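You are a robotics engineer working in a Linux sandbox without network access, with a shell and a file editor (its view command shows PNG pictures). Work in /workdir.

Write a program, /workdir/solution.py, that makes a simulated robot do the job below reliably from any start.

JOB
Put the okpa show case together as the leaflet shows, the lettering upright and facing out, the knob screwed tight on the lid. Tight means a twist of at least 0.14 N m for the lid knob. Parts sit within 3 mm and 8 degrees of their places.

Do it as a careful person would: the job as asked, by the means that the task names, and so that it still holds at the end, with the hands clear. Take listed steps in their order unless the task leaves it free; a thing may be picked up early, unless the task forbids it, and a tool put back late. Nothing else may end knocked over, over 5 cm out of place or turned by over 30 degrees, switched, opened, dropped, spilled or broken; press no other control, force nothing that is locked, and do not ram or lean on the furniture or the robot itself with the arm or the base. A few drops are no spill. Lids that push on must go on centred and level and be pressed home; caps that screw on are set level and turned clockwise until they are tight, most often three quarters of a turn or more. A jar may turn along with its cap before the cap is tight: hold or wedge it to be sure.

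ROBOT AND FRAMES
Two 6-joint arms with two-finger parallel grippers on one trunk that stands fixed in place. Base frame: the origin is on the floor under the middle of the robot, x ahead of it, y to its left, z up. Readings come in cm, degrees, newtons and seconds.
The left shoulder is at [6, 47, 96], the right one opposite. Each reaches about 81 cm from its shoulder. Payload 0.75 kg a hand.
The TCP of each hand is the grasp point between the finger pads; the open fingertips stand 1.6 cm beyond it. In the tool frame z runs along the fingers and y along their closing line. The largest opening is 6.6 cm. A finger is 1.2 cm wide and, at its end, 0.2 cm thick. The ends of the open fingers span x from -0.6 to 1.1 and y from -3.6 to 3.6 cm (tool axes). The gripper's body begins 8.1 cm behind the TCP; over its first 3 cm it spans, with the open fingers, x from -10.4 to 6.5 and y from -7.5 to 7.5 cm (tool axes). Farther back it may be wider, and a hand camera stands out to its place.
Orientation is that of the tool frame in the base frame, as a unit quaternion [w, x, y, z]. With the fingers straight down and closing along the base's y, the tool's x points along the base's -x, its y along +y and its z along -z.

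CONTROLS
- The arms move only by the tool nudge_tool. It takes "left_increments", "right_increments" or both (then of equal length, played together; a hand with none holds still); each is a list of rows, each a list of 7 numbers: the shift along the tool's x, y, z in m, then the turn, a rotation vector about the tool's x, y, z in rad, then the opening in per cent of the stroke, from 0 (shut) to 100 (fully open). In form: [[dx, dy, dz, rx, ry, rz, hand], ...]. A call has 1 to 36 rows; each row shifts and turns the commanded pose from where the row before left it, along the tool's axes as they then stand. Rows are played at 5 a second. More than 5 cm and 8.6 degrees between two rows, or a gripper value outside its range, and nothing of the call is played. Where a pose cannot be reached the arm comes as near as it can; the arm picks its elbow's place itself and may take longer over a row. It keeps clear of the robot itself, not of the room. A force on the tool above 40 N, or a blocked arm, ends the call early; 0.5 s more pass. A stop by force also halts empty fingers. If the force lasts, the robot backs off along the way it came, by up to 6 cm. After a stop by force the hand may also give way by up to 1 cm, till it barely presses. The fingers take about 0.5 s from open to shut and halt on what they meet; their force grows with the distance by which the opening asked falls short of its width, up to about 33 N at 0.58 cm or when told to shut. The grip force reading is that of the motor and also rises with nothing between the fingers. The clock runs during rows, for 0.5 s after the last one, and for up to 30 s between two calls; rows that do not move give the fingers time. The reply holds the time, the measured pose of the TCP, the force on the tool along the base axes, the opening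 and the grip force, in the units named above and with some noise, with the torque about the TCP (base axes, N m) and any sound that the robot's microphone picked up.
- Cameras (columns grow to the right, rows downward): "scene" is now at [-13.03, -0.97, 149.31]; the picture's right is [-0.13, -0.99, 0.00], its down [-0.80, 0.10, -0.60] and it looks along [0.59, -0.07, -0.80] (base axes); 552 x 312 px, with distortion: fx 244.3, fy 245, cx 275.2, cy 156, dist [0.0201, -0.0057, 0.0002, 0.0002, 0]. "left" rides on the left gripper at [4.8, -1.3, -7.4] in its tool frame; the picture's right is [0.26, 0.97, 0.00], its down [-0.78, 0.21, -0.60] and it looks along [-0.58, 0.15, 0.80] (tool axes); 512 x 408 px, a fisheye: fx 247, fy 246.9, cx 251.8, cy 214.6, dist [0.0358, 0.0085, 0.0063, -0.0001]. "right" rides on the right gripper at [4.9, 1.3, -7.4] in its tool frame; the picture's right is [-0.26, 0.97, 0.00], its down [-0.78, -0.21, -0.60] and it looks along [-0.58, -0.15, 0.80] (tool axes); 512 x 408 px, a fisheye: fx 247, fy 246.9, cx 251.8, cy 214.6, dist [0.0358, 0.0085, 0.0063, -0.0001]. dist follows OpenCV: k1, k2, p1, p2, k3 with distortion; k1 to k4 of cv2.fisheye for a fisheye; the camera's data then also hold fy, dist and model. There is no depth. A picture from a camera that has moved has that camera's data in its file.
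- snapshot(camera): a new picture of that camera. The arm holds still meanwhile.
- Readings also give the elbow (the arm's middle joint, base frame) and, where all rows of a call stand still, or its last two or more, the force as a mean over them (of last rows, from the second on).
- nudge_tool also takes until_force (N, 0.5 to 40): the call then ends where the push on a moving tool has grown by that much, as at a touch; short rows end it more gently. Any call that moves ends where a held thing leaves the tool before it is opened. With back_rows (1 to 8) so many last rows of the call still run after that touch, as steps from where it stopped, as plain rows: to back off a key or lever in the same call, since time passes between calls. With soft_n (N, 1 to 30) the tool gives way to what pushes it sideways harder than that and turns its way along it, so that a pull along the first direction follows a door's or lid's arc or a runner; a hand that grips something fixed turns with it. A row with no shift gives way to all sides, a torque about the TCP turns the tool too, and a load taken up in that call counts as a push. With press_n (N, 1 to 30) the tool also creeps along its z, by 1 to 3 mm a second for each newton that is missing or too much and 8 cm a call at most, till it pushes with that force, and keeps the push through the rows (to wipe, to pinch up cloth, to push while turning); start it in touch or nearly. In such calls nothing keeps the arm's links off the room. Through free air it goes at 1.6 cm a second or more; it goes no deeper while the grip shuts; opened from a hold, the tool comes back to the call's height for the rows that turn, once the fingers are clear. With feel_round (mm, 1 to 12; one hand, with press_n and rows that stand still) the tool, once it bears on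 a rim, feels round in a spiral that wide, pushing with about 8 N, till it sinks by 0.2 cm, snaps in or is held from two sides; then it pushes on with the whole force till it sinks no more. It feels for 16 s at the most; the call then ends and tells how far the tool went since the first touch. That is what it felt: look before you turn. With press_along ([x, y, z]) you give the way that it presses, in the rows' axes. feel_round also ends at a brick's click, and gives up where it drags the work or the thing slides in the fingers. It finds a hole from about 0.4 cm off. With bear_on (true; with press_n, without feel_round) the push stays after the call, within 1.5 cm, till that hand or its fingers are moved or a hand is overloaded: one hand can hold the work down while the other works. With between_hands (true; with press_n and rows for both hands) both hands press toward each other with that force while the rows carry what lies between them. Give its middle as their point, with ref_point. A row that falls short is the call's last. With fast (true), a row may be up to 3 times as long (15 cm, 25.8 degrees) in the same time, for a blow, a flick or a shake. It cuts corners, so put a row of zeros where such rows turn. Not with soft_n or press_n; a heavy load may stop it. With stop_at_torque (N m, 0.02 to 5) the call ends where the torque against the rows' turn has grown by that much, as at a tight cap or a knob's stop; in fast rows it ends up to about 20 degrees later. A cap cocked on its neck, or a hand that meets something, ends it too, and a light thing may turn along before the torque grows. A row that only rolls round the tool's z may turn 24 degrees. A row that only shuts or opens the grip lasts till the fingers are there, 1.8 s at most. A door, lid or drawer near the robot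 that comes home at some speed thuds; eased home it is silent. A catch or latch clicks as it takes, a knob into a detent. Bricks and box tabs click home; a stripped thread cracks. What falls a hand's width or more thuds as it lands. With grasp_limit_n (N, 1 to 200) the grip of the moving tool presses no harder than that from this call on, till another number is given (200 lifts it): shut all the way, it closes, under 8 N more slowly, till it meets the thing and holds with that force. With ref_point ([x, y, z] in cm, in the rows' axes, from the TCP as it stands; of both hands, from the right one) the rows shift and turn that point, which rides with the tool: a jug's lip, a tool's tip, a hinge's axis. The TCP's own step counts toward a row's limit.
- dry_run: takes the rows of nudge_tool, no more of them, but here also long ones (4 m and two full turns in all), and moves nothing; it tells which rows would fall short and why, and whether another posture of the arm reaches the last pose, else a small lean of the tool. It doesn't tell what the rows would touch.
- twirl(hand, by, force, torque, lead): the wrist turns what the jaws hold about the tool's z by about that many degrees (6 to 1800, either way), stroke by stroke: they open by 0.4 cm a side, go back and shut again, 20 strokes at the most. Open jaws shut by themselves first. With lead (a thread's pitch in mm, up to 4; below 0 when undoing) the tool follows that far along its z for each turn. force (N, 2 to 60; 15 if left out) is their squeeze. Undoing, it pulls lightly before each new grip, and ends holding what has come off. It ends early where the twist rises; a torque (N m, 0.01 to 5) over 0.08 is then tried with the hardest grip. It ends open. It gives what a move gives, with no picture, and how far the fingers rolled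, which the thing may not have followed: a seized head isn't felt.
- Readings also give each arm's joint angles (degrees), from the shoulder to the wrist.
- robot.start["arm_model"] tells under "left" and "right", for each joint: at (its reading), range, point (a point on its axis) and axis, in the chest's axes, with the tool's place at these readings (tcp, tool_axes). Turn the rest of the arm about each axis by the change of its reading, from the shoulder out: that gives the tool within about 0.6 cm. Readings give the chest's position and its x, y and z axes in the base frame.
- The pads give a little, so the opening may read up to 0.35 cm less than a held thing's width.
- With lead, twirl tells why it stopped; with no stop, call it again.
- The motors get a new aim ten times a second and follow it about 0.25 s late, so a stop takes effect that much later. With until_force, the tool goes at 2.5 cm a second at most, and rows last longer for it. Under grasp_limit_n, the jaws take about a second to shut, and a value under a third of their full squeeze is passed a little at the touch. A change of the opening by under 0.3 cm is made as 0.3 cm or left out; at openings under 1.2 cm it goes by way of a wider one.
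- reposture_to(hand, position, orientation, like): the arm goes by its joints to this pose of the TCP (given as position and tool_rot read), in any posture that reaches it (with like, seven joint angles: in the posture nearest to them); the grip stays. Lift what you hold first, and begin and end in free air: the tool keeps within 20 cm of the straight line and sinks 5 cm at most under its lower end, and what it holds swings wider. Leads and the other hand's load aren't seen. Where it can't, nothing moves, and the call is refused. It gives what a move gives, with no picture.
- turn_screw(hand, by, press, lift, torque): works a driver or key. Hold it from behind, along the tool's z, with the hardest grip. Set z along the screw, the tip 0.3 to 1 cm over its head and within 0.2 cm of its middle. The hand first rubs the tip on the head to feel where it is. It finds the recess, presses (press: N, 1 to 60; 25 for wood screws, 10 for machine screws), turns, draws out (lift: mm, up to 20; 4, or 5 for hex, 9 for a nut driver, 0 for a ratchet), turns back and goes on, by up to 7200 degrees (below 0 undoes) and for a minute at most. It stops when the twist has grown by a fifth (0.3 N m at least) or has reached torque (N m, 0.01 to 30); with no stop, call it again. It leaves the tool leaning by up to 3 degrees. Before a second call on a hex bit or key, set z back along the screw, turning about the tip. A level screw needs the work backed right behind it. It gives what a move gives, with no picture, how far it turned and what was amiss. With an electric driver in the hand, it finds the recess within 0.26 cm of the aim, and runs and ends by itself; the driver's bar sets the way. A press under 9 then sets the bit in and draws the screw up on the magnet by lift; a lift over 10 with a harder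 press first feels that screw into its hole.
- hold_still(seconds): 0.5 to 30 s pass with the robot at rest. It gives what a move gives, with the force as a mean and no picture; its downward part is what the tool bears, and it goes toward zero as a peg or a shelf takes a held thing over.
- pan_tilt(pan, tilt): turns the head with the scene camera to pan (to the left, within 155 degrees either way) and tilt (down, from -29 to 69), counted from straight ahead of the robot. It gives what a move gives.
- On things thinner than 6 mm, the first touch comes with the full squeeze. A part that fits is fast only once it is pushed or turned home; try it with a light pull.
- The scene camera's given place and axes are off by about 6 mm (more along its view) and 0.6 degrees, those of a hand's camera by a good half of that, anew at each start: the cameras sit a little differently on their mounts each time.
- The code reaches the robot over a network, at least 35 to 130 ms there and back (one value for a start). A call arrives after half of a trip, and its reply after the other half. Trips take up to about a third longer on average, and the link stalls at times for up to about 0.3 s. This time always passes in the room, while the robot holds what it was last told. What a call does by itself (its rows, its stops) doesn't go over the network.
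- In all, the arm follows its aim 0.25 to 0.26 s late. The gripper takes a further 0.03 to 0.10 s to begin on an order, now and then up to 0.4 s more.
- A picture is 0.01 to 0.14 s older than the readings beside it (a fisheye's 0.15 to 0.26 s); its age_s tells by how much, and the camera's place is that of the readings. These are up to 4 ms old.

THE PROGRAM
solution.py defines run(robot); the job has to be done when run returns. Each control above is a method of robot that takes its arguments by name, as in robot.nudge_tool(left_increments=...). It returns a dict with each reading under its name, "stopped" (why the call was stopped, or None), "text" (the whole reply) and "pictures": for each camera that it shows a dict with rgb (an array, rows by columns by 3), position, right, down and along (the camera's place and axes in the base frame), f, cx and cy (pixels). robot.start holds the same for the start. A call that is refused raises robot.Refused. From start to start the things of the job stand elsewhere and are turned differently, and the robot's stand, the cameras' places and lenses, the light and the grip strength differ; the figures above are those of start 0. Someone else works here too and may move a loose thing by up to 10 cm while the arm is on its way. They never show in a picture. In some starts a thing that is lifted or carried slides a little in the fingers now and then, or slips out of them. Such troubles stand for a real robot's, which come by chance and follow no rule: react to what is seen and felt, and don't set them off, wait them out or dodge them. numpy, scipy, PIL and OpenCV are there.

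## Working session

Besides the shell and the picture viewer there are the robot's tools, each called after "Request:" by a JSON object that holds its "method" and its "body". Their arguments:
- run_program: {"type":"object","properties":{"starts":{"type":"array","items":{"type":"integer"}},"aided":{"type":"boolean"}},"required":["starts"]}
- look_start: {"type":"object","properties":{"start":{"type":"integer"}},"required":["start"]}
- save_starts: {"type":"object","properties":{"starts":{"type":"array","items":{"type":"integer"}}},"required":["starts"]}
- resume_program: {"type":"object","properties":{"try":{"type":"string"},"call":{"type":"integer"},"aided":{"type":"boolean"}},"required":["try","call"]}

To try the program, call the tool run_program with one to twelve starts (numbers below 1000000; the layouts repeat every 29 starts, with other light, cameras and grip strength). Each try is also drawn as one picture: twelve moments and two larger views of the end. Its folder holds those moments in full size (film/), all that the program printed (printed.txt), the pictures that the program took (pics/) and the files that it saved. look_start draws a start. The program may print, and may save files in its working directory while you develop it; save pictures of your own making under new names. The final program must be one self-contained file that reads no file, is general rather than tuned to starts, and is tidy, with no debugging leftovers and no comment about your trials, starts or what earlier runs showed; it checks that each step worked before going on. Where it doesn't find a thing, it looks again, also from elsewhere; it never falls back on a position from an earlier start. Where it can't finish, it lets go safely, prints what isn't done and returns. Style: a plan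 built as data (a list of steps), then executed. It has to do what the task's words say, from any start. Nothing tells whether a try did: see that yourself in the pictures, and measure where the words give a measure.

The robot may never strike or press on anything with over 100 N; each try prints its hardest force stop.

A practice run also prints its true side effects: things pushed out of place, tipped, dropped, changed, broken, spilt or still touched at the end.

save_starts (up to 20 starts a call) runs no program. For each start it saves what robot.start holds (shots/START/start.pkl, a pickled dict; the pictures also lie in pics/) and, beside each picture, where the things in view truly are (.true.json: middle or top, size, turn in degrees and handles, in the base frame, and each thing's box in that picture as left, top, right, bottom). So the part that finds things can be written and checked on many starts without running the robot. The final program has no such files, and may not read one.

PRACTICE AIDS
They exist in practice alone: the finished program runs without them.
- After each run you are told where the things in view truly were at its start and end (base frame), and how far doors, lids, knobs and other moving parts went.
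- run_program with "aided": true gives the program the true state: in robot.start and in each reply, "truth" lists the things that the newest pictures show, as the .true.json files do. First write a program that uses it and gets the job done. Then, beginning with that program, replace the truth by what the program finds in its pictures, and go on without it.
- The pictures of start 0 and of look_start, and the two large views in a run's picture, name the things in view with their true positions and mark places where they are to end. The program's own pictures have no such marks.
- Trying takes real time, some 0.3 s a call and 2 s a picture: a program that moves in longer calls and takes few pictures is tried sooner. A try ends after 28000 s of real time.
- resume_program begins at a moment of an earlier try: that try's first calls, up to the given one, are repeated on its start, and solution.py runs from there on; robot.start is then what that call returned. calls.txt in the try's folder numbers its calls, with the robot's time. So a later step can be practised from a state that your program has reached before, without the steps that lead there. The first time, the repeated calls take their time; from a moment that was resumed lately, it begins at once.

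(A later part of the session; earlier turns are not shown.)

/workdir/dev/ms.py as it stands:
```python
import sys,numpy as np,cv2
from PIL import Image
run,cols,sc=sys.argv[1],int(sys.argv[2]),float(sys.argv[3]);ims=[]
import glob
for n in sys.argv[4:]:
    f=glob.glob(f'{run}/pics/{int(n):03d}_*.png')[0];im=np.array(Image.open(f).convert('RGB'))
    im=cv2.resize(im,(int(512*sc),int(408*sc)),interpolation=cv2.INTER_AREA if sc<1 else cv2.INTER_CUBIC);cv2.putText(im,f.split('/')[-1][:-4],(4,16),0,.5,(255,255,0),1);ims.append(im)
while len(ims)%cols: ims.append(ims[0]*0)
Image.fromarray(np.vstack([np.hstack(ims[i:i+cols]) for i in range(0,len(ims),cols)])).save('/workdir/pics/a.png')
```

View /workdir/pics/ends.png

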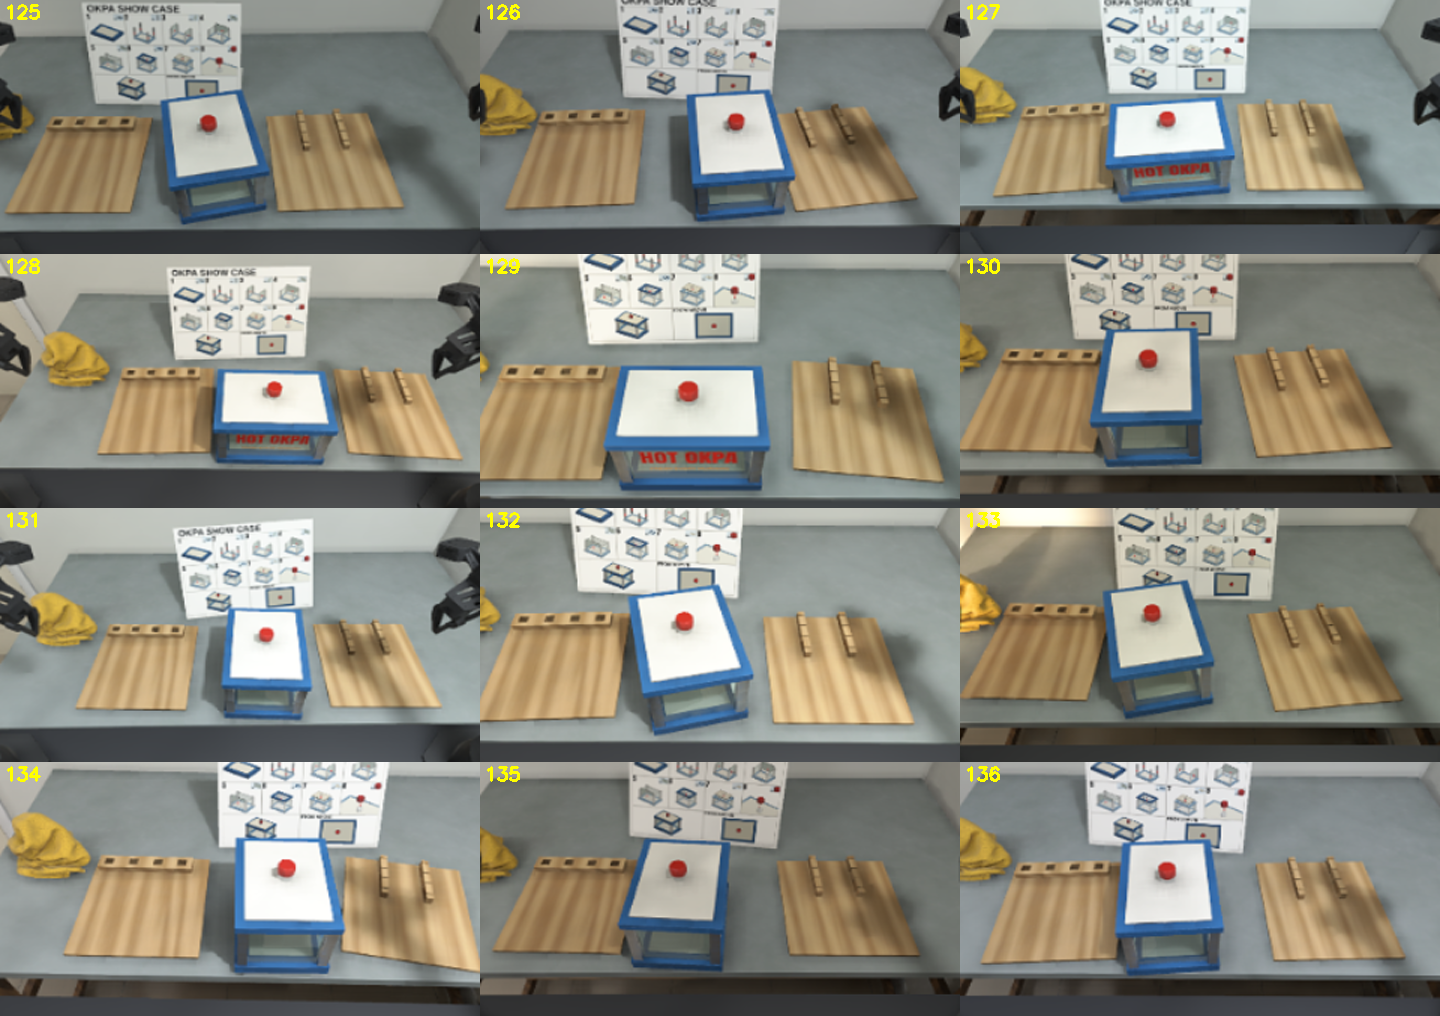

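View /workdir/pics/ends2.png

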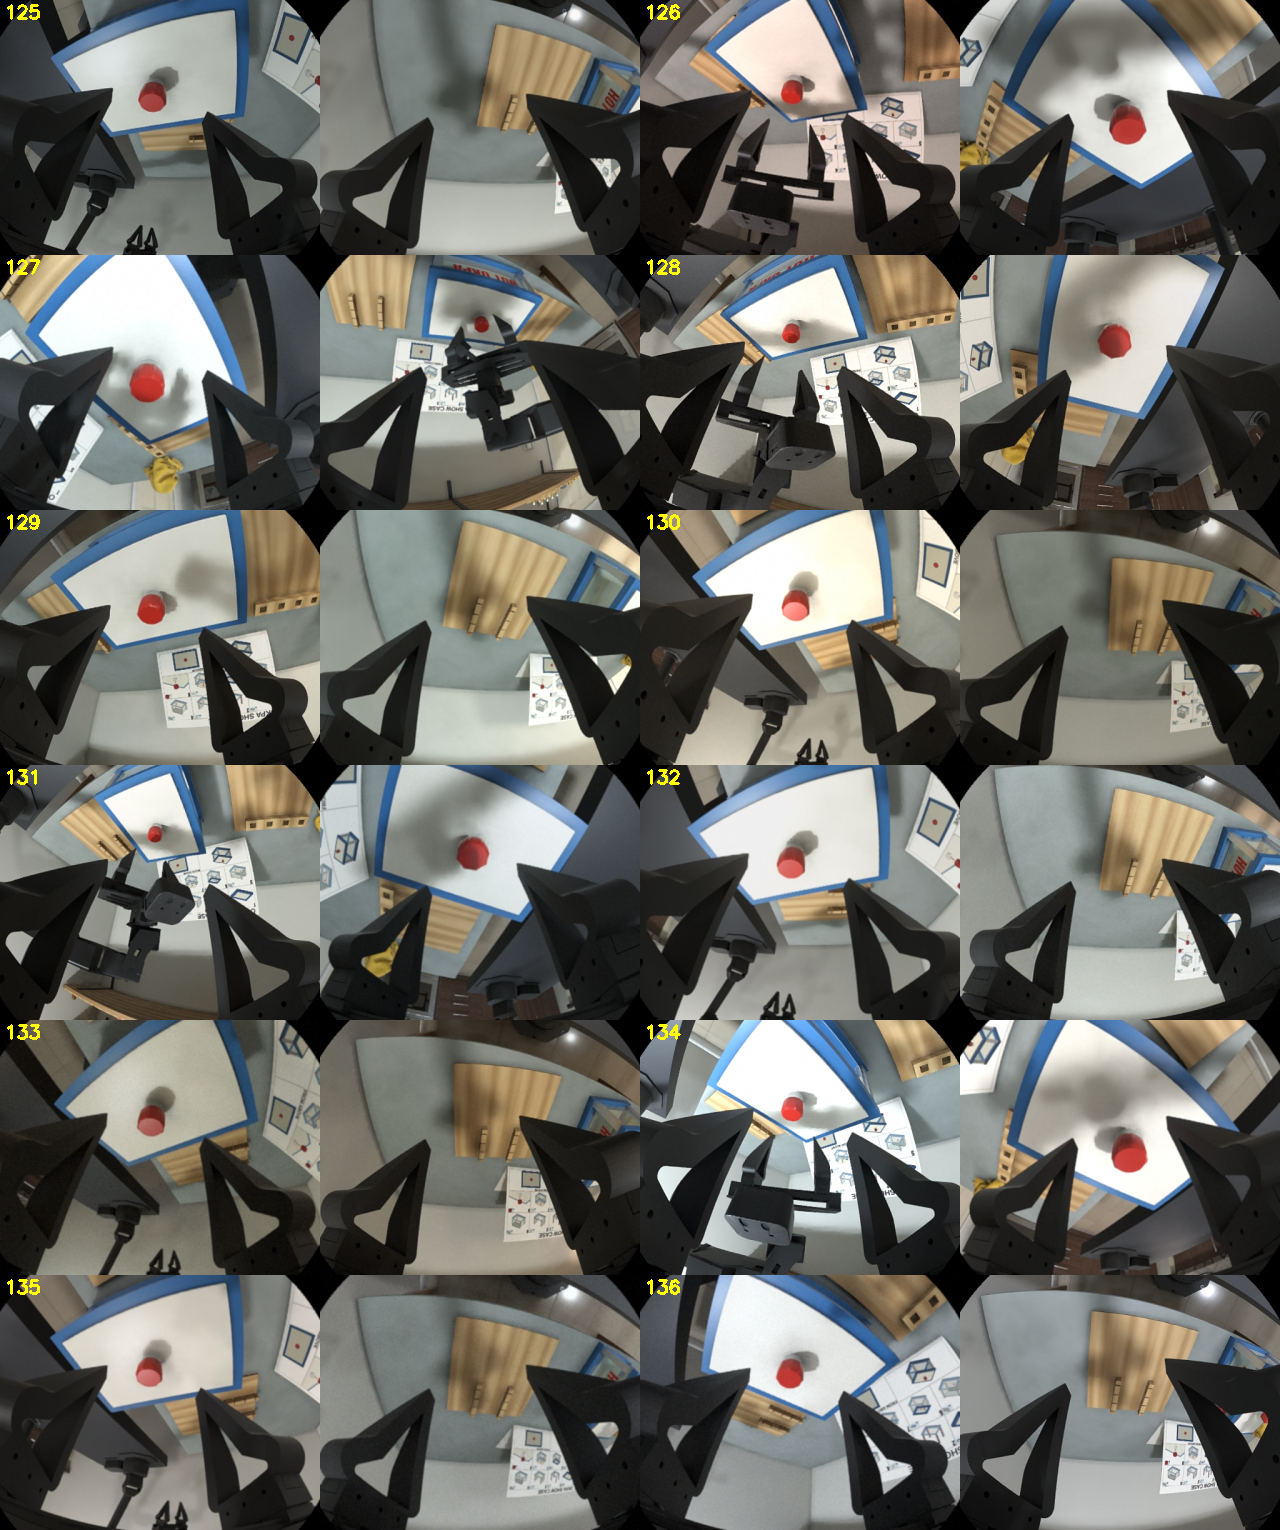

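Request:
{"method": "run_program", "body": {"starts": [137,138,139,140,141,142,143,144,145,146,147,148]}}

```text
start 137: the program ran to its end; ended at 881 s after 522 calls; force stops 0; side effects: none; picture: runs/047_start137/film.png
truly, at the start (base frame, cm): show case plinth middle [50.2, -1.7, 75.3], turned -164.0 degrees; corner post middle [60.2, 39.0, 82.6], turned 94.0 degrees; corner post middle [60.6, 33.0, 82.6], turned -86.0 degrees; corner post middle [60.9, 27.0, 82.6], turned -176.0 degrees; corner post middle [61.3, 21.1, 82.6], turned 4.0 degrees; top frame middle [42.9, 27.4, 75.8], turned -86.0 degrees; lettered pane middle [51.1, -31.7, 81.2], turned -90.0 degrees; short pane middle [54.8, -31.7, 81.2], turned -90.0 degrees; short pane middle [58.5, -31.7, 81.2], turned -90.0 degrees; long plain pane middle [62.2, -31.7, 81.2], turned -90.0 degrees; show case lid middle [37.8, -36.1, 76.8], turned 80.0 degrees; lid knob middle [42.9, 26.9, 76.1], turned 94.0 degrees; post board middle [48.4, 27.8, 75.3], turned -86.0 degrees
truly, at the end (base frame, cm): show case plinth middle [41.0, -6.1, 75.3], turned -177.0 degrees; corner post middle [30.0, -14.8, 82.3], turned 4.0 degrees; corner post middle [52.0, 2.6, 82.3], turned -177.0 degrees; corner post middle [52.9, -13.4, 82.3], turned 93.0 degrees; corner post middle [29.0, 1.2, 82.3], turned -86.0 degrees; top frame middle [41.0, -6.1, 90.2], turned 3.0 degrees; lettered pane middle [41.4, -14.1, 82.9], turned 3.0 degrees; short pane middle [29.5, -6.7, 82.9], turned -87.0 degrees; long plain pane middle [40.5, 1.9, 82.9], turned -177.0 degrees; show case lid middle [40.9, -6.1, 92.3], turned 3.0 degrees; lid knob middle [40.9, -6.1, 94.3], turned 164.0 degrees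; pane board middle [47.5, -31.7, 75.5], turned -90.0 degrees; post board middle [48.4, 27.8, 75.3], turned -86.0 degrees
The show case is together.

start 138: the program ran to its end; ended at 970 s after 579 calls; force stops 0; side effects: none; picture: runs/047_start138/film.png
truly, at the start (base frame, cm): show case plinth middle [45.0, -8.6, 75.3], turned 163.0 degrees; corner post middle [61.4, 37.7, 82.6], turned 92.0 degrees; corner post middle [61.5, 31.7, 82.6], turned -88.0 degrees; corner post middle [61.7, 25.7, 82.6], turned -178.0 degrees; corner post middle [61.9, 19.7, 82.6], turned 2.0 degrees; top frame middle [43.7, 26.7, 75.8], turned -88.0 degrees; lettered pane middle [51.0, -40.9, 81.2], turned -80.0 degrees; short pane middle [54.7, -40.3, 81.2], turned -80.0 degrees; short pane middle [58.3, -39.7, 81.2], turned -80.0 degrees; long plain pane middle [61.9, -39.0, 81.2], turned -80.0 degrees; show case lid middle [41.3, -43.6, 76.8], turned 98.0 degrees; lid knob middle [56.7, 27.2, 76.1], turned -74.0 degrees; pane board middle [47.5, -41.5, 75.5], turned -80.0 degrees; yellow t-shirt middle [65.0, 54.4, 77.5], its own corners (two of the hem, then the upper outer ends) [[64.5, 46.3, 74.2], [62.7, 53.9, 74.1], [74.8, 56.0, 74.1], [57.7, 48.3, 74.3]], the middle of its top edge [70.3, 63.6, 74.2], 17% lying open
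truly, at the end (base frame, cm): show case plinth middle [41.8, -8.8, 75.3], turned 175.0 degrees; corner post middle [29.6, -15.7, 82.3], turned -5.0 degrees; corner post middle [31.1, 0.3, 82.3], turned -96.0 degrees; corner post middle [54.0, -1.9, 82.3], turned 174.0 degrees; corner post middle [52.5, -17.8, 82.3], turned 85.0 degrees; top frame middle [41.8, -8.9, 90.2], turned -5.0 degrees; lettered pane middle [41.0, -16.7, 82.9], turned -6.0 degrees; short pane middle [30.3, -7.7, 82.9], turned 85.0 degrees; long plain pane middle [42.6, -0.9, 82.9], turned -5.0 degrees; show case lid middle [41.8, -8.9, 92.3], turned 174.0 degrees; lid knob middle [41.8, -8.9, 94.3], turned -157.0 degrees; pane board middle [47.5, -41.5, 75.5], turned -80.0 degrees; post board middle [49.2, 26.8, 75.3], turned -88.0 degrees
screw the knob tight: the arm stopped on its way: stopped in row 10 (right hand): the held thing left the tool; the commanded pose is now the measured one
The show case is together.

start 139: the program ran to its end; ended at 1014 s after 676 calls; force stops 0; side effects: none; picture: runs/047_start139/film.png
truly, at the start (base frame, cm): show case plinth middle [44.6, -7.5, 75.3], turned -178.0 degrees; corner post middle [55.6, 36.4, 82.6], turned 94.0 degrees; corner post middle [56.0, 30.5, 82.6], turned -86.0 degrees; corner post middle [56.4, 24.5, 82.6], turned -176.0 degrees; corner post middle [56.8, 18.5, 82.6], turned 4.0 degrees; top frame middle [38.3, 24.7, 75.8], turned -86.0 degrees; lettered pane middle [46.8, -33.8, 81.2], turned -87.0 degrees; short pane middle [50.5, -33.6, 81.2], turned -87.0 degrees; short pane middle [54.2, -33.4, 81.2], turned -87.0 degrees; long plain pane middle [57.9, -33.1, 81.2], turned -87.0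 degrees; show case lid middle [37.8, -40.7, 76.8], turned -87.0 degrees; lid knob middle [38.4, 24.2, 76.1], turned 94.0 degrees; pane board middle [43.2, -33.9, 75.5], turned -87.0 degrees; post board middle [43.8, 25.1, 75.3], turned -86.0 degrees
truly, at the end (base frame, cm): show case plinth middle [37.3, -7.1, 75.3], turned -178.0 degrees; corner post middle [26.1, -15.5, 82.3], turned 2.0 degrees; corner post middle [25.6, 0.5, 82.3], turned -88.0 degrees; corner post middle [48.6, 1.3, 82.3], turned -178.0 degrees; top frame middle [37.4, -7.2, 90.2], turned 2.0 degrees; lettered pane middle [37.7, -15.1, 82.9], turned 2.0 degrees; short pane middle [25.8, -7.6, 82.9], turned -88.0 degrees; long plain pane middle [37.1, 0.9, 82.9], turned -178.0 degrees; show case lid middle [37.5, -7.2, 92.3], turned 2.0 degrees; lid knob middle [37.9, -10.7, 93.3], turned -170.0 degrees; pane board middle [43.2, -33.9, 75.5], turned -87.0 degrees; post board middle [43.8, 25.1, 75.3], turned -86.0 degrees; yellow t-shirt middle [60.0, 54.4, 77.5], its own corners (two of the hem, then the upper outer ends) [[59.5, 46.3, 74.2], [57.7, 53.9, 74.1], [69.8, 56.0, 74.1], [52.7, 48.3, 74.3]], the middle of its top edge [65.3, 63.6, 74.2], 17% lying open
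set the knob on the stud: the knob does not go in
set the knob on the stud: the knob is not to be seen in its place
set the knob on the stud: the knob is not where it was
set the knob on the stud: the knob is not where it was
set the knob on the stud: the knob is not where it was
set the knob on the stud: the knob is not where it was
set the knob on the stud: the knob is not where it was
set the knob on the stud: the knob is not where it was
set the knob on the stud: the knob is not where it was
Not done: set the knob on the stud; screw the knob tight

start 140: the program ran to its end; ended at 937 s after 543 calls; force stops 0; side effects: none; picture: runs/047_start140/film.png
truly, at the start (base frame, cm): show case plinth middle [43.7, 1.7, 75.3], turned -176.0 degrees; corner post middle [55.0, 43.1, 82.6], turned 95.0 degrees; corner post middle [55.5, 37.1, 82.6], turned -85.0 degrees; corner post middle [55.9, 31.1, 82.6], turned -175.0 degrees; corner post middle [56.4, 25.2, 82.6], turned 5.0 degrees; top frame middle [37.9, 31.2, 75.8], turned -85.0 degrees; lettered pane middle [46.2, -29.5, 81.2], turned -97.0 degrees; short pane middle [49.8, -29.9, 81.2], turned -97.0 degrees; short pane middle [53.5, -30.4, 81.2], turned -97.0 degrees; long plain pane middle [57.2, -30.8, 81.2], turned -97.0 degrees; show case lid middle [34.8, -28.1, 76.8], turned -97.0 degrees; lid knob middle [52.2, 24.7, 76.1], turned -2.0 degrees; yellow t-shirt middle [60.0, 59.4, 77.5], its own corners (two of the hem, then the upper outer ends) [[59.5, 51.3, 74.2], [57.7, 58.9, 74.1], [69.8, 61.0, 74.1], [52.7, 53.3, 74.3]], the middle of its top edge [65.3, 68.6, 74.2], 17% lying open; post board middle [43.4, 31.7, 75.3], turned -85.0 degrees
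truly, at the end (base frame, cm): show case plinth middle [36.7, 4.6, 75.3], turned -179.0 degrees; corner post middle [25.4, -3.6, 82.3], turned 0.0 degrees; corner post middle [25.1, 12.4, 82.3], turned -89.0 degrees; top frame middle [36.8, 4.6, 90.2], turned 1.0 degrees; lettered pane middle [36.9, -3.4, 82.9], turned 1.0 degrees; short pane middle [25.2, 4.5, 82.9], turned 91.0 degrees; long plain pane middle [36.6, 12.6, 82.9], turned 1.0 degrees; show case lid middle [36.8, 4.7, 92.3], turned -179.0 degrees; lid knob middle [36.8, 4.7, 94.3], turned -3.0 degrees; post board middle [43.4, 31.7, 75.3], turned -86.0 degrees; pane board middle [42.6, -29.0, 75.5], turned -97.0 degrees
set the top frame on the posts: the arm stopped on its way: stopped in row 5 (left hand): the held thing left the tool; the commanded pose is now the measured one
The show case is together.

start 141: the program ran to its end; ended at 890 s after 519 calls; force stops 0; side effects: none; picture: runs/047_start141/film.png
truly, at the start (base frame, cm): show case plinth middle [47.2, -2.8, 75.3], turned -87.0 degrees; corner post middle [57.6, 40.7, 82.6], turned 88.0 degrees; corner post middle [57.3, 34.7, 82.6], turned -92.0 degrees; corner post middle [57.1, 28.7, 82.6], turned 178.0 degrees; corner post middle [56.9, 22.7, 82.6], turned -2.0 degrees; top frame middle [39.2, 30.9, 75.8], turned -92.0 degrees; lettered pane middle [46.2, -33.0, 81.2], turned -85.0 degrees; short pane middle [49.9, -32.7, 81.2], turned -85.0 degrees; short pane middle [53.6, -32.4, 81.2], turned -85.0 degrees; long plain pane middle [57.2, -32.1, 81.2], turned -85.0 degrees; show case lid middle [34.8, -34.0, 76.8], turned -85.0 degrees; lid knob middle [39.2, 30.4, 76.1], turned 88.0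 degrees; pane board middle [42.6, -33.3, 75.5], turned -85.0 degrees; post board middle [44.7, 30.7, 75.3], turned -92.0 degrees
truly, at the end (base frame, cm): show case plinth middle [33.2, 1.5, 75.3], turned -93.0 degrees; corner post middle [25.8, 13.4, 82.3], turned -94.0 degrees; corner post middle [24.6, -9.5, 82.3], turned -3.0 degrees; top frame middle [33.2, 1.6, 90.2], turned 87.0 degrees; lettered pane middle [25.2, 2.0, 82.9], turned -93.0 degrees; short pane middle [32.5, -9.9, 82.9], turned -3.0 degrees; show case lid middle [33.2, 1.6, 92.3], turned -94.0 degrees; lid knob middle [33.2, 1.6, 94.3], turned 65.0 degrees; pane board middle [42.6, -33.3, 75.5], turned -85.0 degrees; post board middle [44.7, 30.7, 75.3], turned -92.0 degrees
stand post 1 in the plinth: the post did not come free
The show case is together.

start 142: the program ran to its end; ended at 893 s after 533 calls; force stops 0; side effects: none; picture: runs/047_start142/film.png
truly, at the start (base frame, cm): show case plinth middle [50.5, 9.4, 75.3], turned -103.0 degrees; corner post middle [62.3, 50.6, 82.6], turned 89.0 degrees; corner post middle [62.2, 44.6, 82.6], turned -91.0 degrees; corner post middle [62.2, 38.6, 82.6], turned 179.0 degrees; corner post middle [62.1, 32.6, 82.6], turned -1.0 degrees; top frame middle [44.2, 40.3, 75.8], turned -91.0 degrees; lettered pane middle [51.8, -24.8, 81.2], turned -81.0 degrees; short pane middle [55.5, -24.2, 81.2], turned -81.0 degrees; short pane middle [59.1, -23.7, 81.2], turned -81.0 degrees; long plain pane middle [62.8, -23.1, 81.2], turned -81.0 degrees; show case lid middle [40.5, -26.6, 76.8], turned -81.0 degrees; lid knob middle [44.2, 39.8, 76.1], turned 89.0 degrees; pane board middle [48.2, -25.4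, 75.5], turned -81.0 degrees; yellow t-shirt middle [65.0, 69.4, 77.5], its own corners (two of the hem, then the upper outer ends) [[64.5, 61.3, 74.2], [62.7, 68.9, 74.1], [74.8, 71.0, 74.1], [57.7, 63.3, 74.3]], the middle of its top edge [70.3, 78.6, 74.2], 17% lying open
truly, at the end (base frame, cm): show case plinth middle [37.8, 6.7, 75.3], turned -91.0 degrees; corner post middle [30.0, 18.4, 82.3], turned -91.0 degrees; corner post middle [29.6, -4.7, 82.3], turned -1.0 degrees; top frame middle [37.8, 6.7, 90.2], turned 89.0 degrees; lettered pane middle [29.8, 6.9, 82.9], turned -91.0 degrees; short pane middle [37.6, -4.8, 82.9], turned 179.0 degrees; show case lid middle [37.8, 6.8, 92.3], turned -91.0 degrees; lid knob middle [37.8, 6.8, 94.3], turned 65.0 degrees; post board middle [49.7, 40.3, 75.3], turned -91.0 degrees; pane board middle [48.0, -25.6, 75.5], turned -82.0 degrees
stand post 4 in the plinth: the post has shifted in the fingers
The show case is together.

start 143: the program ran to its end; ended at 891 s after 535 calls; force stops 0; side effects: none; picture: runs/047_start143/film.png
truly, at the start (base frame, cm): show case plinth middle [49.7, -0.4, 75.3], turned -23.0 degrees; corner post middle [59.3, 41.2, 82.6], turned 91.0 degrees; corner post middle [59.3, 35.2, 82.6], turned -89.0 degrees; corner post middle [59.4, 29.2, 82.6], turned -179.0 degrees; corner post middle [59.5, 23.2, 82.6], turned 1.0 degrees; top frame middle [41.4, 30.4, 75.8], turned -89.0 degrees; lettered pane middle [50.7, -32.5, 81.2], turned -83.0 degrees; short pane middle [54.3, -32.0, 81.2], turned -83.0 degrees; short pane middle [58.0, -31.5, 81.2], turned -83.0 degrees; long plain pane middle [61.7, -31.1, 81.2], turned -83.0 degrees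; show case lid middle [39.4, -33.9, 76.8], turned -83.0 degrees; lid knob middle [41.4, 29.9, 76.1], turned 91.0 degrees; pane board middle [47.1, -32.9, 75.5], turned -83.0 degrees; yellow t-shirt middle [65.0, 59.4, 77.5], its own corners (two of the hem, then the upper outer ends) [[64.5, 51.3, 74.2], [62.7, 58.9, 74.1], [74.8, 61.0, 74.1], [57.7, 53.3, 74.3]], the middle of its top edge [70.3, 68.6, 74.2], 17% lying open; show case leaflet middle [80.6, -7.7, 87.3], turned -79.0 degrees
truly, at the end (base frame, cm): show case plinth middle [41.6, 4.3, 75.3], turned -4.0 degrees; corner post middle [53.6, 11.4, 82.3], turned 175.0 degrees; corner post middle [29.5, -2.8, 82.3], turned -5.0 degrees; corner post middle [30.7, 13.2, 82.3], turned -94.0 degrees; top frame middle [41.6, 4.3, 90.2], turned -5.0 degrees; lettered pane middle [40.9, -3.7, 82.9], turned -5.0 degrees; short pane middle [30.1, 5.3, 82.9], turned -95.0 degrees; long plain pane middle [42.2, 12.3, 82.9], turned -5.0 degrees; show case lid middle [41.5, 4.3, 92.3], turned -5.0 degrees; lid knob middle [41.5, 4.3, 94.3], turned 85.0 degrees; pane board middle [47.0, -32.9, 75.5], turned -83.0 degrees; post board middle [46.9, 30.5, 75.3], turned -89.0 degrees
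set the top frame on the posts: the top frame has shifted in the fingers
The show case is together.

start 144: the program ran to its end; ended at 901 s after 537 calls; force stops 0; side effects: none; picture: runs/047_start144/film.png
truly, at the start (base frame, cm): show case plinth middle [43.6, -4.2, 75.3], turned 14.0 degrees; corner post middle [55.2, 36.9, 82.6], turned 95.0 degrees; corner post middle [55.7, 30.9, 82.6], turned -85.0 degrees; corner post middle [56.2, 24.9, 82.6], turned -175.0 degrees; corner post middle [56.7, 18.9, 82.6], turned 5.0 degrees; top frame middle [38.2, 24.9, 75.8], turned -85.0 degrees; lettered pane middle [46.7, -36.6, 81.2], turned -91.0 degrees; short pane middle [50.4, -36.6, 81.2], turned -91.0 degrees; short pane middle [54.1, -36.7, 81.2], turned -91.0 degrees; long plain pane middle [57.8, -36.7, 81.2], turned -91.0 degrees; show case lid middle [33.9, -43.2, 76.8], turned 86.0 degrees; lid knob middle [54.7, 12.9, 76.1], turned -23.0 degrees; pane board middle [43.1, -36.6, 75.5], turned -91.0 degrees; post board middle [43.6, 25.4, 75.3], turned -85.0 degrees
truly, at the end (base frame, cm): show case plinth middle [36.9, -7.0, 75.3], turned -1.0 degrees; corner post middle [25.3, -14.8, 82.3], turned -1.0 degrees; corner post middle [48.6, 0.7, 82.3], turned 179.0 degrees; corner post middle [25.6, 1.2, 82.3], turned -91.0 degrees; top frame middle [37.0, -7.0, 90.2], turned -1.0 degrees; lettered pane middle [36.7, -15.0, 82.9], turned -2.0 degrees; short pane middle [25.4, -6.7, 82.9], turned -91.0 degrees; long plain pane middle [37.2, 1.0, 82.9], turned 178.0 degrees; show case lid middle [37.1, -6.9, 92.3], turned 179.0 degrees; lid knob middle [37.1, -6.9, 94.3], turned -95.0 degrees; pane board middle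 [43.1, -36.6, 75.5], turned -91.0 degrees; post board middle [43.6, 25.4, 75.3], turned -85.0 degrees; yellow t-shirt middle [60.0, 54.4, 77.5], its own corners (two of the hem, then the upper outer ends) [[59.5, 46.4, 74.2], [57.7, 53.9, 74.1], [69.8, 56.1, 74.1], [52.7, 48.4, 74.3]], the middle of its top edge [65.2, 63.6, 74.2], 17% lying open
draw the plinth within reach: the plinth did not follow the fingers
The show case is together.

start 145: the program ran to its end; ended at 908 s after 530 calls; force stops 0; side effects: none; picture: runs/047_start145/film.png
truly, at the start (base frame, cm): show case plinth middle [51.9, 1.2, 75.3], turned -93.0 degrees; corner post middle [61.4, 41.8, 82.6], turned 87.0 degrees; corner post middle [61.1, 35.9, 82.6], turned -93.0 degrees; corner post middle [60.7, 29.9, 82.6], turned 177.0 degrees; corner post middle [60.3, 23.9, 82.6], turned -3.0 degrees; top frame middle [42.8, 32.4, 75.8], turned -93.0 degrees; lettered pane middle [51.7, -29.9, 81.2], turned -83.0 degrees; short pane middle [55.4, -29.5, 81.2], turned -83.0 degrees; short pane middle [59.1, -29.0, 81.2], turned -83.0 degrees; long plain pane middle [62.7, -28.6, 81.2], turned -83.0 degrees; show case lid middle [40.4, -31.3, 76.8], turned -83.0 degrees; lid knob middle [56.7, 19.9, 76.1], turned -6.0 degrees; pane board middle [48.1, -30.3, 75.5], turned -83.0 degrees; yellow t-shirt middle [65.0, 59.4, 77.5], its own corners (two of the hem, then the upper outer ends) [[64.5, 51.3, 74.2], [62.7, 58.9, 74.1], [74.8, 61.0, 74.1], [57.7, 53.3, 74.3]], the middle of its top edge [70.3, 68.6, 74.2], 17% lying open
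truly, at the end (base frame, cm): show case plinth middle [38.5, 4.0, 75.3], turned -93.0 degrees; corner post middle [30.0, -7.1, 82.3], turned -3.0 degrees; corner post middle [31.1, 15.9, 82.3], turned -93.0 degrees; top frame middle [38.5, 4.0, 90.2], turned 87.0 degrees; lettered pane middle [30.5, 4.4, 82.9], turned -93.0 degrees; short pane middle [37.9, -7.5, 82.9], turned -3.0 degrees; show case lid middle [38.5, 4.0, 92.3], turned -94.0 degrees; lid knob middle [38.5, 4.0, 94.3], turned 54.0 degrees; post board middle [48.3, 32.1, 75.3], turned -93.0 degrees; pane board middle [47.9, -30.4, 75.5], turned -83.0 degrees
The show case is together.

start 146: the program ran to its end; ended at 963 s after 589 calls; force stops 0; side effects: none; picture: runs/047_start146/film.png
truly, at the start (base frame, cm): show case plinth middle [39.5, -6.9, 75.3], turned -180.0 degrees; corner post middle [55.3, 31.5, 82.6], turned 85.0 degrees; corner post middle [54.8, 25.5, 82.6], turned -95.0 degrees; corner post middle [54.2, 19.5, 82.6], turned 175.0 degrees; corner post middle [53.7, 13.6, 82.6], turned -5.0 degrees; top frame middle [36.5, 22.7, 75.8], turned -95.0 degrees; lettered pane middle [46.3, -36.5, 81.2], turned -93.0 degrees; short pane middle [50.0, -36.7, 81.2], turned -93.0 degrees; short pane middle [53.7, -36.9, 81.2], turned -93.0 degrees; long plain pane middle [57.4, -37.1, 81.2], turned -93.0 degrees; show case lid middle [34.9, -35.9, 76.8], turned -93.0 degrees; lid knob middle [36.4, 22.2, 76.1], turned 85.0 degrees; pane board middle [42.7, -36.3, 75.5], turned -93.0 degrees; yellow t-shirt middle [60.0, 54.4, 77.5], its own corners (two of the hem, then the upper outer ends) [[59.5, 46.3, 74.2], [57.7, 53.9, 74.1], [69.8, 56.0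, 74.1], [52.7, 48.3, 74.3]], the middle of its top edge [65.3, 63.6, 74.2], 17% lying open
truly, at the end (base frame, cm): show case plinth middle [37.0, -6.7, 75.3], turned 180.0 degrees; corner post middle [25.4, -14.6, 82.4], turned -1.0 degrees; corner post middle [48.5, 1.3, 82.3], turned 180.0 degrees; corner post middle [25.5, 1.4, 82.3], turned -90.0 degrees; top frame middle [37.0, -6.6, 90.2], turned 180.0 degrees; lettered pane middle [37.0, -14.7, 82.9], turned 0.0 degrees; short pane middle [25.5, -6.5, 82.9], turned 90.0 degrees; short pane middle [48.4, -6.7, 82.9], turned -90.0 degrees; long plain pane middle [37.1, 1.3, 82.9], turned 180.0 degrees; show case lid middle [37.1, -6.5, 92.3], turned 180.0 degrees; lid knob middle [37.1, -6.5, 94.3], turned 83.0 degrees; pane board middle [42.7, -36.3, 75.5], turned -93.0 degrees; post board middle [41.9, 22.2, 75.3], turned -95.0 degrees; yellow t-shirt middle [60.0, 54.4, 77.5], its own corners (two of the hem, then the upper outer ends) [[59.5, 46.3, 74.2], [57.7, 53.9, 74.1], [69.8, 56.0, 74.1], [52.7, 48.3, 74.3]], the middle of its top edge [65.3, 63.6, 74.2], 17% lying open
slide in short pane 1: the short pane is wedged between the posts
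The show case is together.

start 147: the program ran to its end; ended at 911 s after 517 calls; force stops 0; side effects: none; picture: runs/047_start147/film.png
truly, at the start (base frame, cm): show case plinth middle [37.9, 4.2, 75.3], turned 85.0 degrees; corner post middle [56.8, 45.1, 82.6], turned 91.0 degrees; corner post middle [56.9, 39.1, 82.6], turned -89.0 degrees; corner post middle [57.1, 33.1, 82.6], turned -179.0 degrees; corner post middle [57.2, 27.1, 82.6], turned 1.0 degrees; top frame middle [39.0, 34.1, 75.8], turned -89.0 degrees; lettered pane middle [46.1, -25.5, 81.2], turned -90.0 degrees; short pane middle [49.8, -25.5, 81.2], turned -90.0 degrees; short pane middle [53.5, -25.5, 81.2], turned -90.0 degrees; long plain pane middle [57.2, -25.5, 81.2], turned -90.0 degrees; show case lid middle [34.7, -25.5, 76.8], turned -90.0 degrees; lid knob middle [52.9, 31.9, 76.1], turned -90.0 degrees; pane board middle [42.5, -25.5, 75.5], turned -90.0 degrees; post board middle [44.5, 34.3, 75.3], turned -89.0 degrees; show case leaflet middle [72.5, 3.4, 87.3], turned -89.0 degrees
truly, at the end (base frame, cm): show case plinth middle [32.7, 4.6, 75.3], turned 90.0 degrees; corner post middle [24.7, -6.9, 82.3], turned 0.0 degrees; corner post middle [24.6, 16.1, 82.3], turned -91.0 degrees; top frame middle [32.7, 4.6, 90.2], turned 90.0 degrees; lettered pane middle [24.7, 4.6, 82.9], turned -90.0 degrees; short pane middle [32.7, -6.9, 82.9], turned 0.0 degrees; show case lid middle [32.8, 4.5, 92.3], turned 90.0 degrees; lid knob middle [32.8, 4.5, 94.3], turned 145.0 degrees; post board middle [44.5, 34.3, 75.3], turned -89.0 degrees; pane board middle [42.5, -25.5, 75.5], turned -90.0 degrees
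The show case is together.

start 148: the program ran to its end; ended at 873 s after 512 calls; force stops 0; side effects: none; picture: runs/047_start148/film.png
truly, at the start (base frame, cm): show case plinth middle [45.9, -9.6, 75.3], turned -176.0 degrees; corner post middle [55.2, 31.3, 82.6], turned 95.0 degrees; corner post middle [55.8, 25.3, 82.6], turned -85.0 degrees; corner post middle [56.3, 19.3, 82.6], turned -175.0 degrees; corner post middle [56.9, 13.3, 82.6], turned 5.0 degrees; top frame middle [38.3, 19.1, 75.8], turned -85.0 degrees; lettered pane middle [46.2, -37.4, 81.2], turned -94.0 degrees; short pane middle [49.9, -37.6, 81.2], turned -94.0 degrees; short pane middle [53.6, -37.9, 81.2], turned -94.0 degrees; long plain pane middle [57.3, -38.2, 81.2], turned -94.0 degrees; show case lid middle [34.8, -36.5, 76.8], turned -94.0 degrees; lid knob middle [50.8, 32.5, 76.1], turned 2.0 degrees; pane board middle [42.6, -37.1, 75.5], turned -94.0 degrees; post board middle [43.8, 19.6, 75.3], turned -85.0 degrees
truly, at the end (base frame, cm): show case plinth middle [36.8, -7.9, 75.3], turned 179.0 degrees; corner post middle [25.2, -15.8, 82.3], turned -1.0 degrees; corner post middle [48.4, 0.0, 82.3], turned 179.0 degrees; corner post middle [25.4, 0.2, 82.3], turned -91.0 degrees; top frame middle [36.9, -7.8, 90.2], turned -1.0 degrees; lettered pane middle [36.8, -15.9, 82.9], turned -1.0 degrees; short pane middle [25.3, -7.7, 82.9], turned 89.0 degrees; long plain pane middle [37.0, 0.1, 82.9], turned 179.0 degrees; show case lid middle [37.0, -7.7, 92.3], turned 179.0 degrees; lid knob middle [37.0, -7.7, 94.3], turned -72.0 degrees; pane board middle [42.6, -37.1, 75.5], turned -94.0 degrees; post board middle [43.8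, 19.6, 75.3], turned -85.0 degrees; yellow t-shirt middle [60.0, 49.4, 77.5], its own corners (two of the hem, then the upper outer ends) [[59.5, 41.4, 74.2], [57.7, 48.9, 74.1], [69.8, 51.1, 74.1], [52.7, 43.4, 74.3]], the middle of its top edge [65.2, 58.6, 74.2], 17% lying open
The show case is together.
```

```bash
cd /workdir && ls runs/047_start139/pics | grep png | tail -95 | tr '\n' ' '; echo; sed -n '455,580p' runs/047_start139/calls.txt | awk '{printf "%s:%s:%s ", $1,$2,substr($4,1,2)}'
```

```text
518_left.png 520_right.png 522_right.png 524_right.png 526_left.png 532_left.png 533_right.png 536_scene.png 538_left.png 540_left.png 542_left.png 544_left.png 548_left.png 551_left.png 552_right.png 554_left.png 555_right.png 557_left.png 559_left.png 563_right.png 564_left.png 566_left.png 567_right.png 569_left.png 571_left.png 574_right.png 575_left.png 577_left.png 578_right.png 580_left.png 582_left.png 585_right.png 586_left.png 588_left.png 589_right.png 591_left.png 593_left.png 596_right.png 597_left.png 599_left.png 600_right.png 602_left.png 604_left.png 607_right.png 608_left.png 610_left.png 611_right.png 613_left.png 615_left.png 617_left.png 621_right.png 622_left.png 624_left.png 625_right.png 627_left.png 629_left.png 631_left.png 633_left.png 636_right.png 637_left.png 641_left.png 642_right.png 644_left.png 645_right.png 647_left.png 649_left.png 651_left.png 653_left.png 655_left.png 657_right.png 662_right.png 663_left.png 667_right.png 669_left.png 673_scene.png 675_right.png 677_right.png 680_scene.png 682_right.png 684_right.png 687_scene.png 689_right.png 691_right.png 694_scene.png 696_right.png 698_right.png 701_scene.png 703_right.png 705_right.png 708_scene.png 710_right.png 712_right.png 715_scene.png 717_right.png 719_right.png 
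455:698.0:nu 456:699.1:nu 457:701.1:nu 458:701.4:sn 459:701.9:sn 460:707.9:nu 461:712.2:nu 462:712.3:sn 463:718.4:nu 464:718.5:sn 465:720.6:nu 466:720.6:sn 467:722.3:nu 468:723.4:nu 469:726.0:nu 470:726.0:sn 471:732.3:nu 472:736.2:nu 473:736.2:sn 474:736.6:sn 475:739.2:nu 476:739.2:sn 477:739.6:sn 478:741.3:nu 479:741.4:sn 480:742.8:nu 481:742.8:sn 482:744.2:nu 483:744.2:sn 484:746.7:nu 485:746.7:sn 486:748.2:nu 487:749.2:nu 488:750.3:nu 489:752.7:nu 490:752.7:sn 491:753.2:sn 492:757.1:nu 493:760.5:nu 494:760.6:sn 495:764.6:nu 496:764.7:sn 497:767.3:nu 498:767.4:sn 499:772.2:nu 500:772.2:sn 501:774.5:nu 502:774.5:sn 503:776.5:nu 504:777.6:nu 505:780.2:nu 506:780.3:sn 507:786.9:nu 508:791.0:nu 509:791.1:sn 510:791.4:sn 511:793.9:nu 512:793.9:sn 513:794.3:sn 514:795.9:nu 515:795.9:sn 516:798.1:nu 517:798.1:sn 518:800.5:nu 519:801.7:nu 520:801.7:sn 521:802.2:sn 522:803.5:nu 523:803.6:sn 524:803.9:sn 525:805.2:nu 526:805.2:sn 527:807.0:nu 528:807.0:sn 529:809.5:nu 530:810.7:nu 531:810.7:sn 532:811.2:sn 533:812.6:nu 534:812.6:sn 535:813.0:sn 536:814.4:nu 537:814.4:sn 538:815.9:nu 539:816.0:sn 540:818.2:nu 541:819.4:nu 542:819.4:sn 543:819.9:sn 544:821.3:nu 545:821.3:sn 546:821.7:sn 547:823.0:nu 548:823.0:sn 549:824.3:nu 550:824.3:sn 551:827.0:nu 552:828.1:nu 553:828.2:sn 554:828.6:sn 555:830.4:nu 556:830.4:sn 557:830.8:sn 558:832.3:nu 559:832.3:sn 560:833.8:nu 561:833.9:sn 562:836.1:nu 563:837.3:nu 564:837.4:sn 565:837.8:sn 566:839.2:nu 567:839.2:sn 568:839.6:sn 569:840.9:nu 570:841.0:sn 571:842.4:nu 572:842.5:sn 573:843.7:nu 574:843.8:sn 575:845.8:nu 576:847.0:nu 577:847.0:sn 578:847.5:sn 579:849.1:nu 580:849.1:sn 
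```

```bash
cd /workdir && python3 dev/ms.py runs/047_start139 4 0.75 544 548 551 552 555 559 563 564 574 585 596 611 625 636 641 642 645 655 657 662 663 667 669 675
```

```text
(no output)
```

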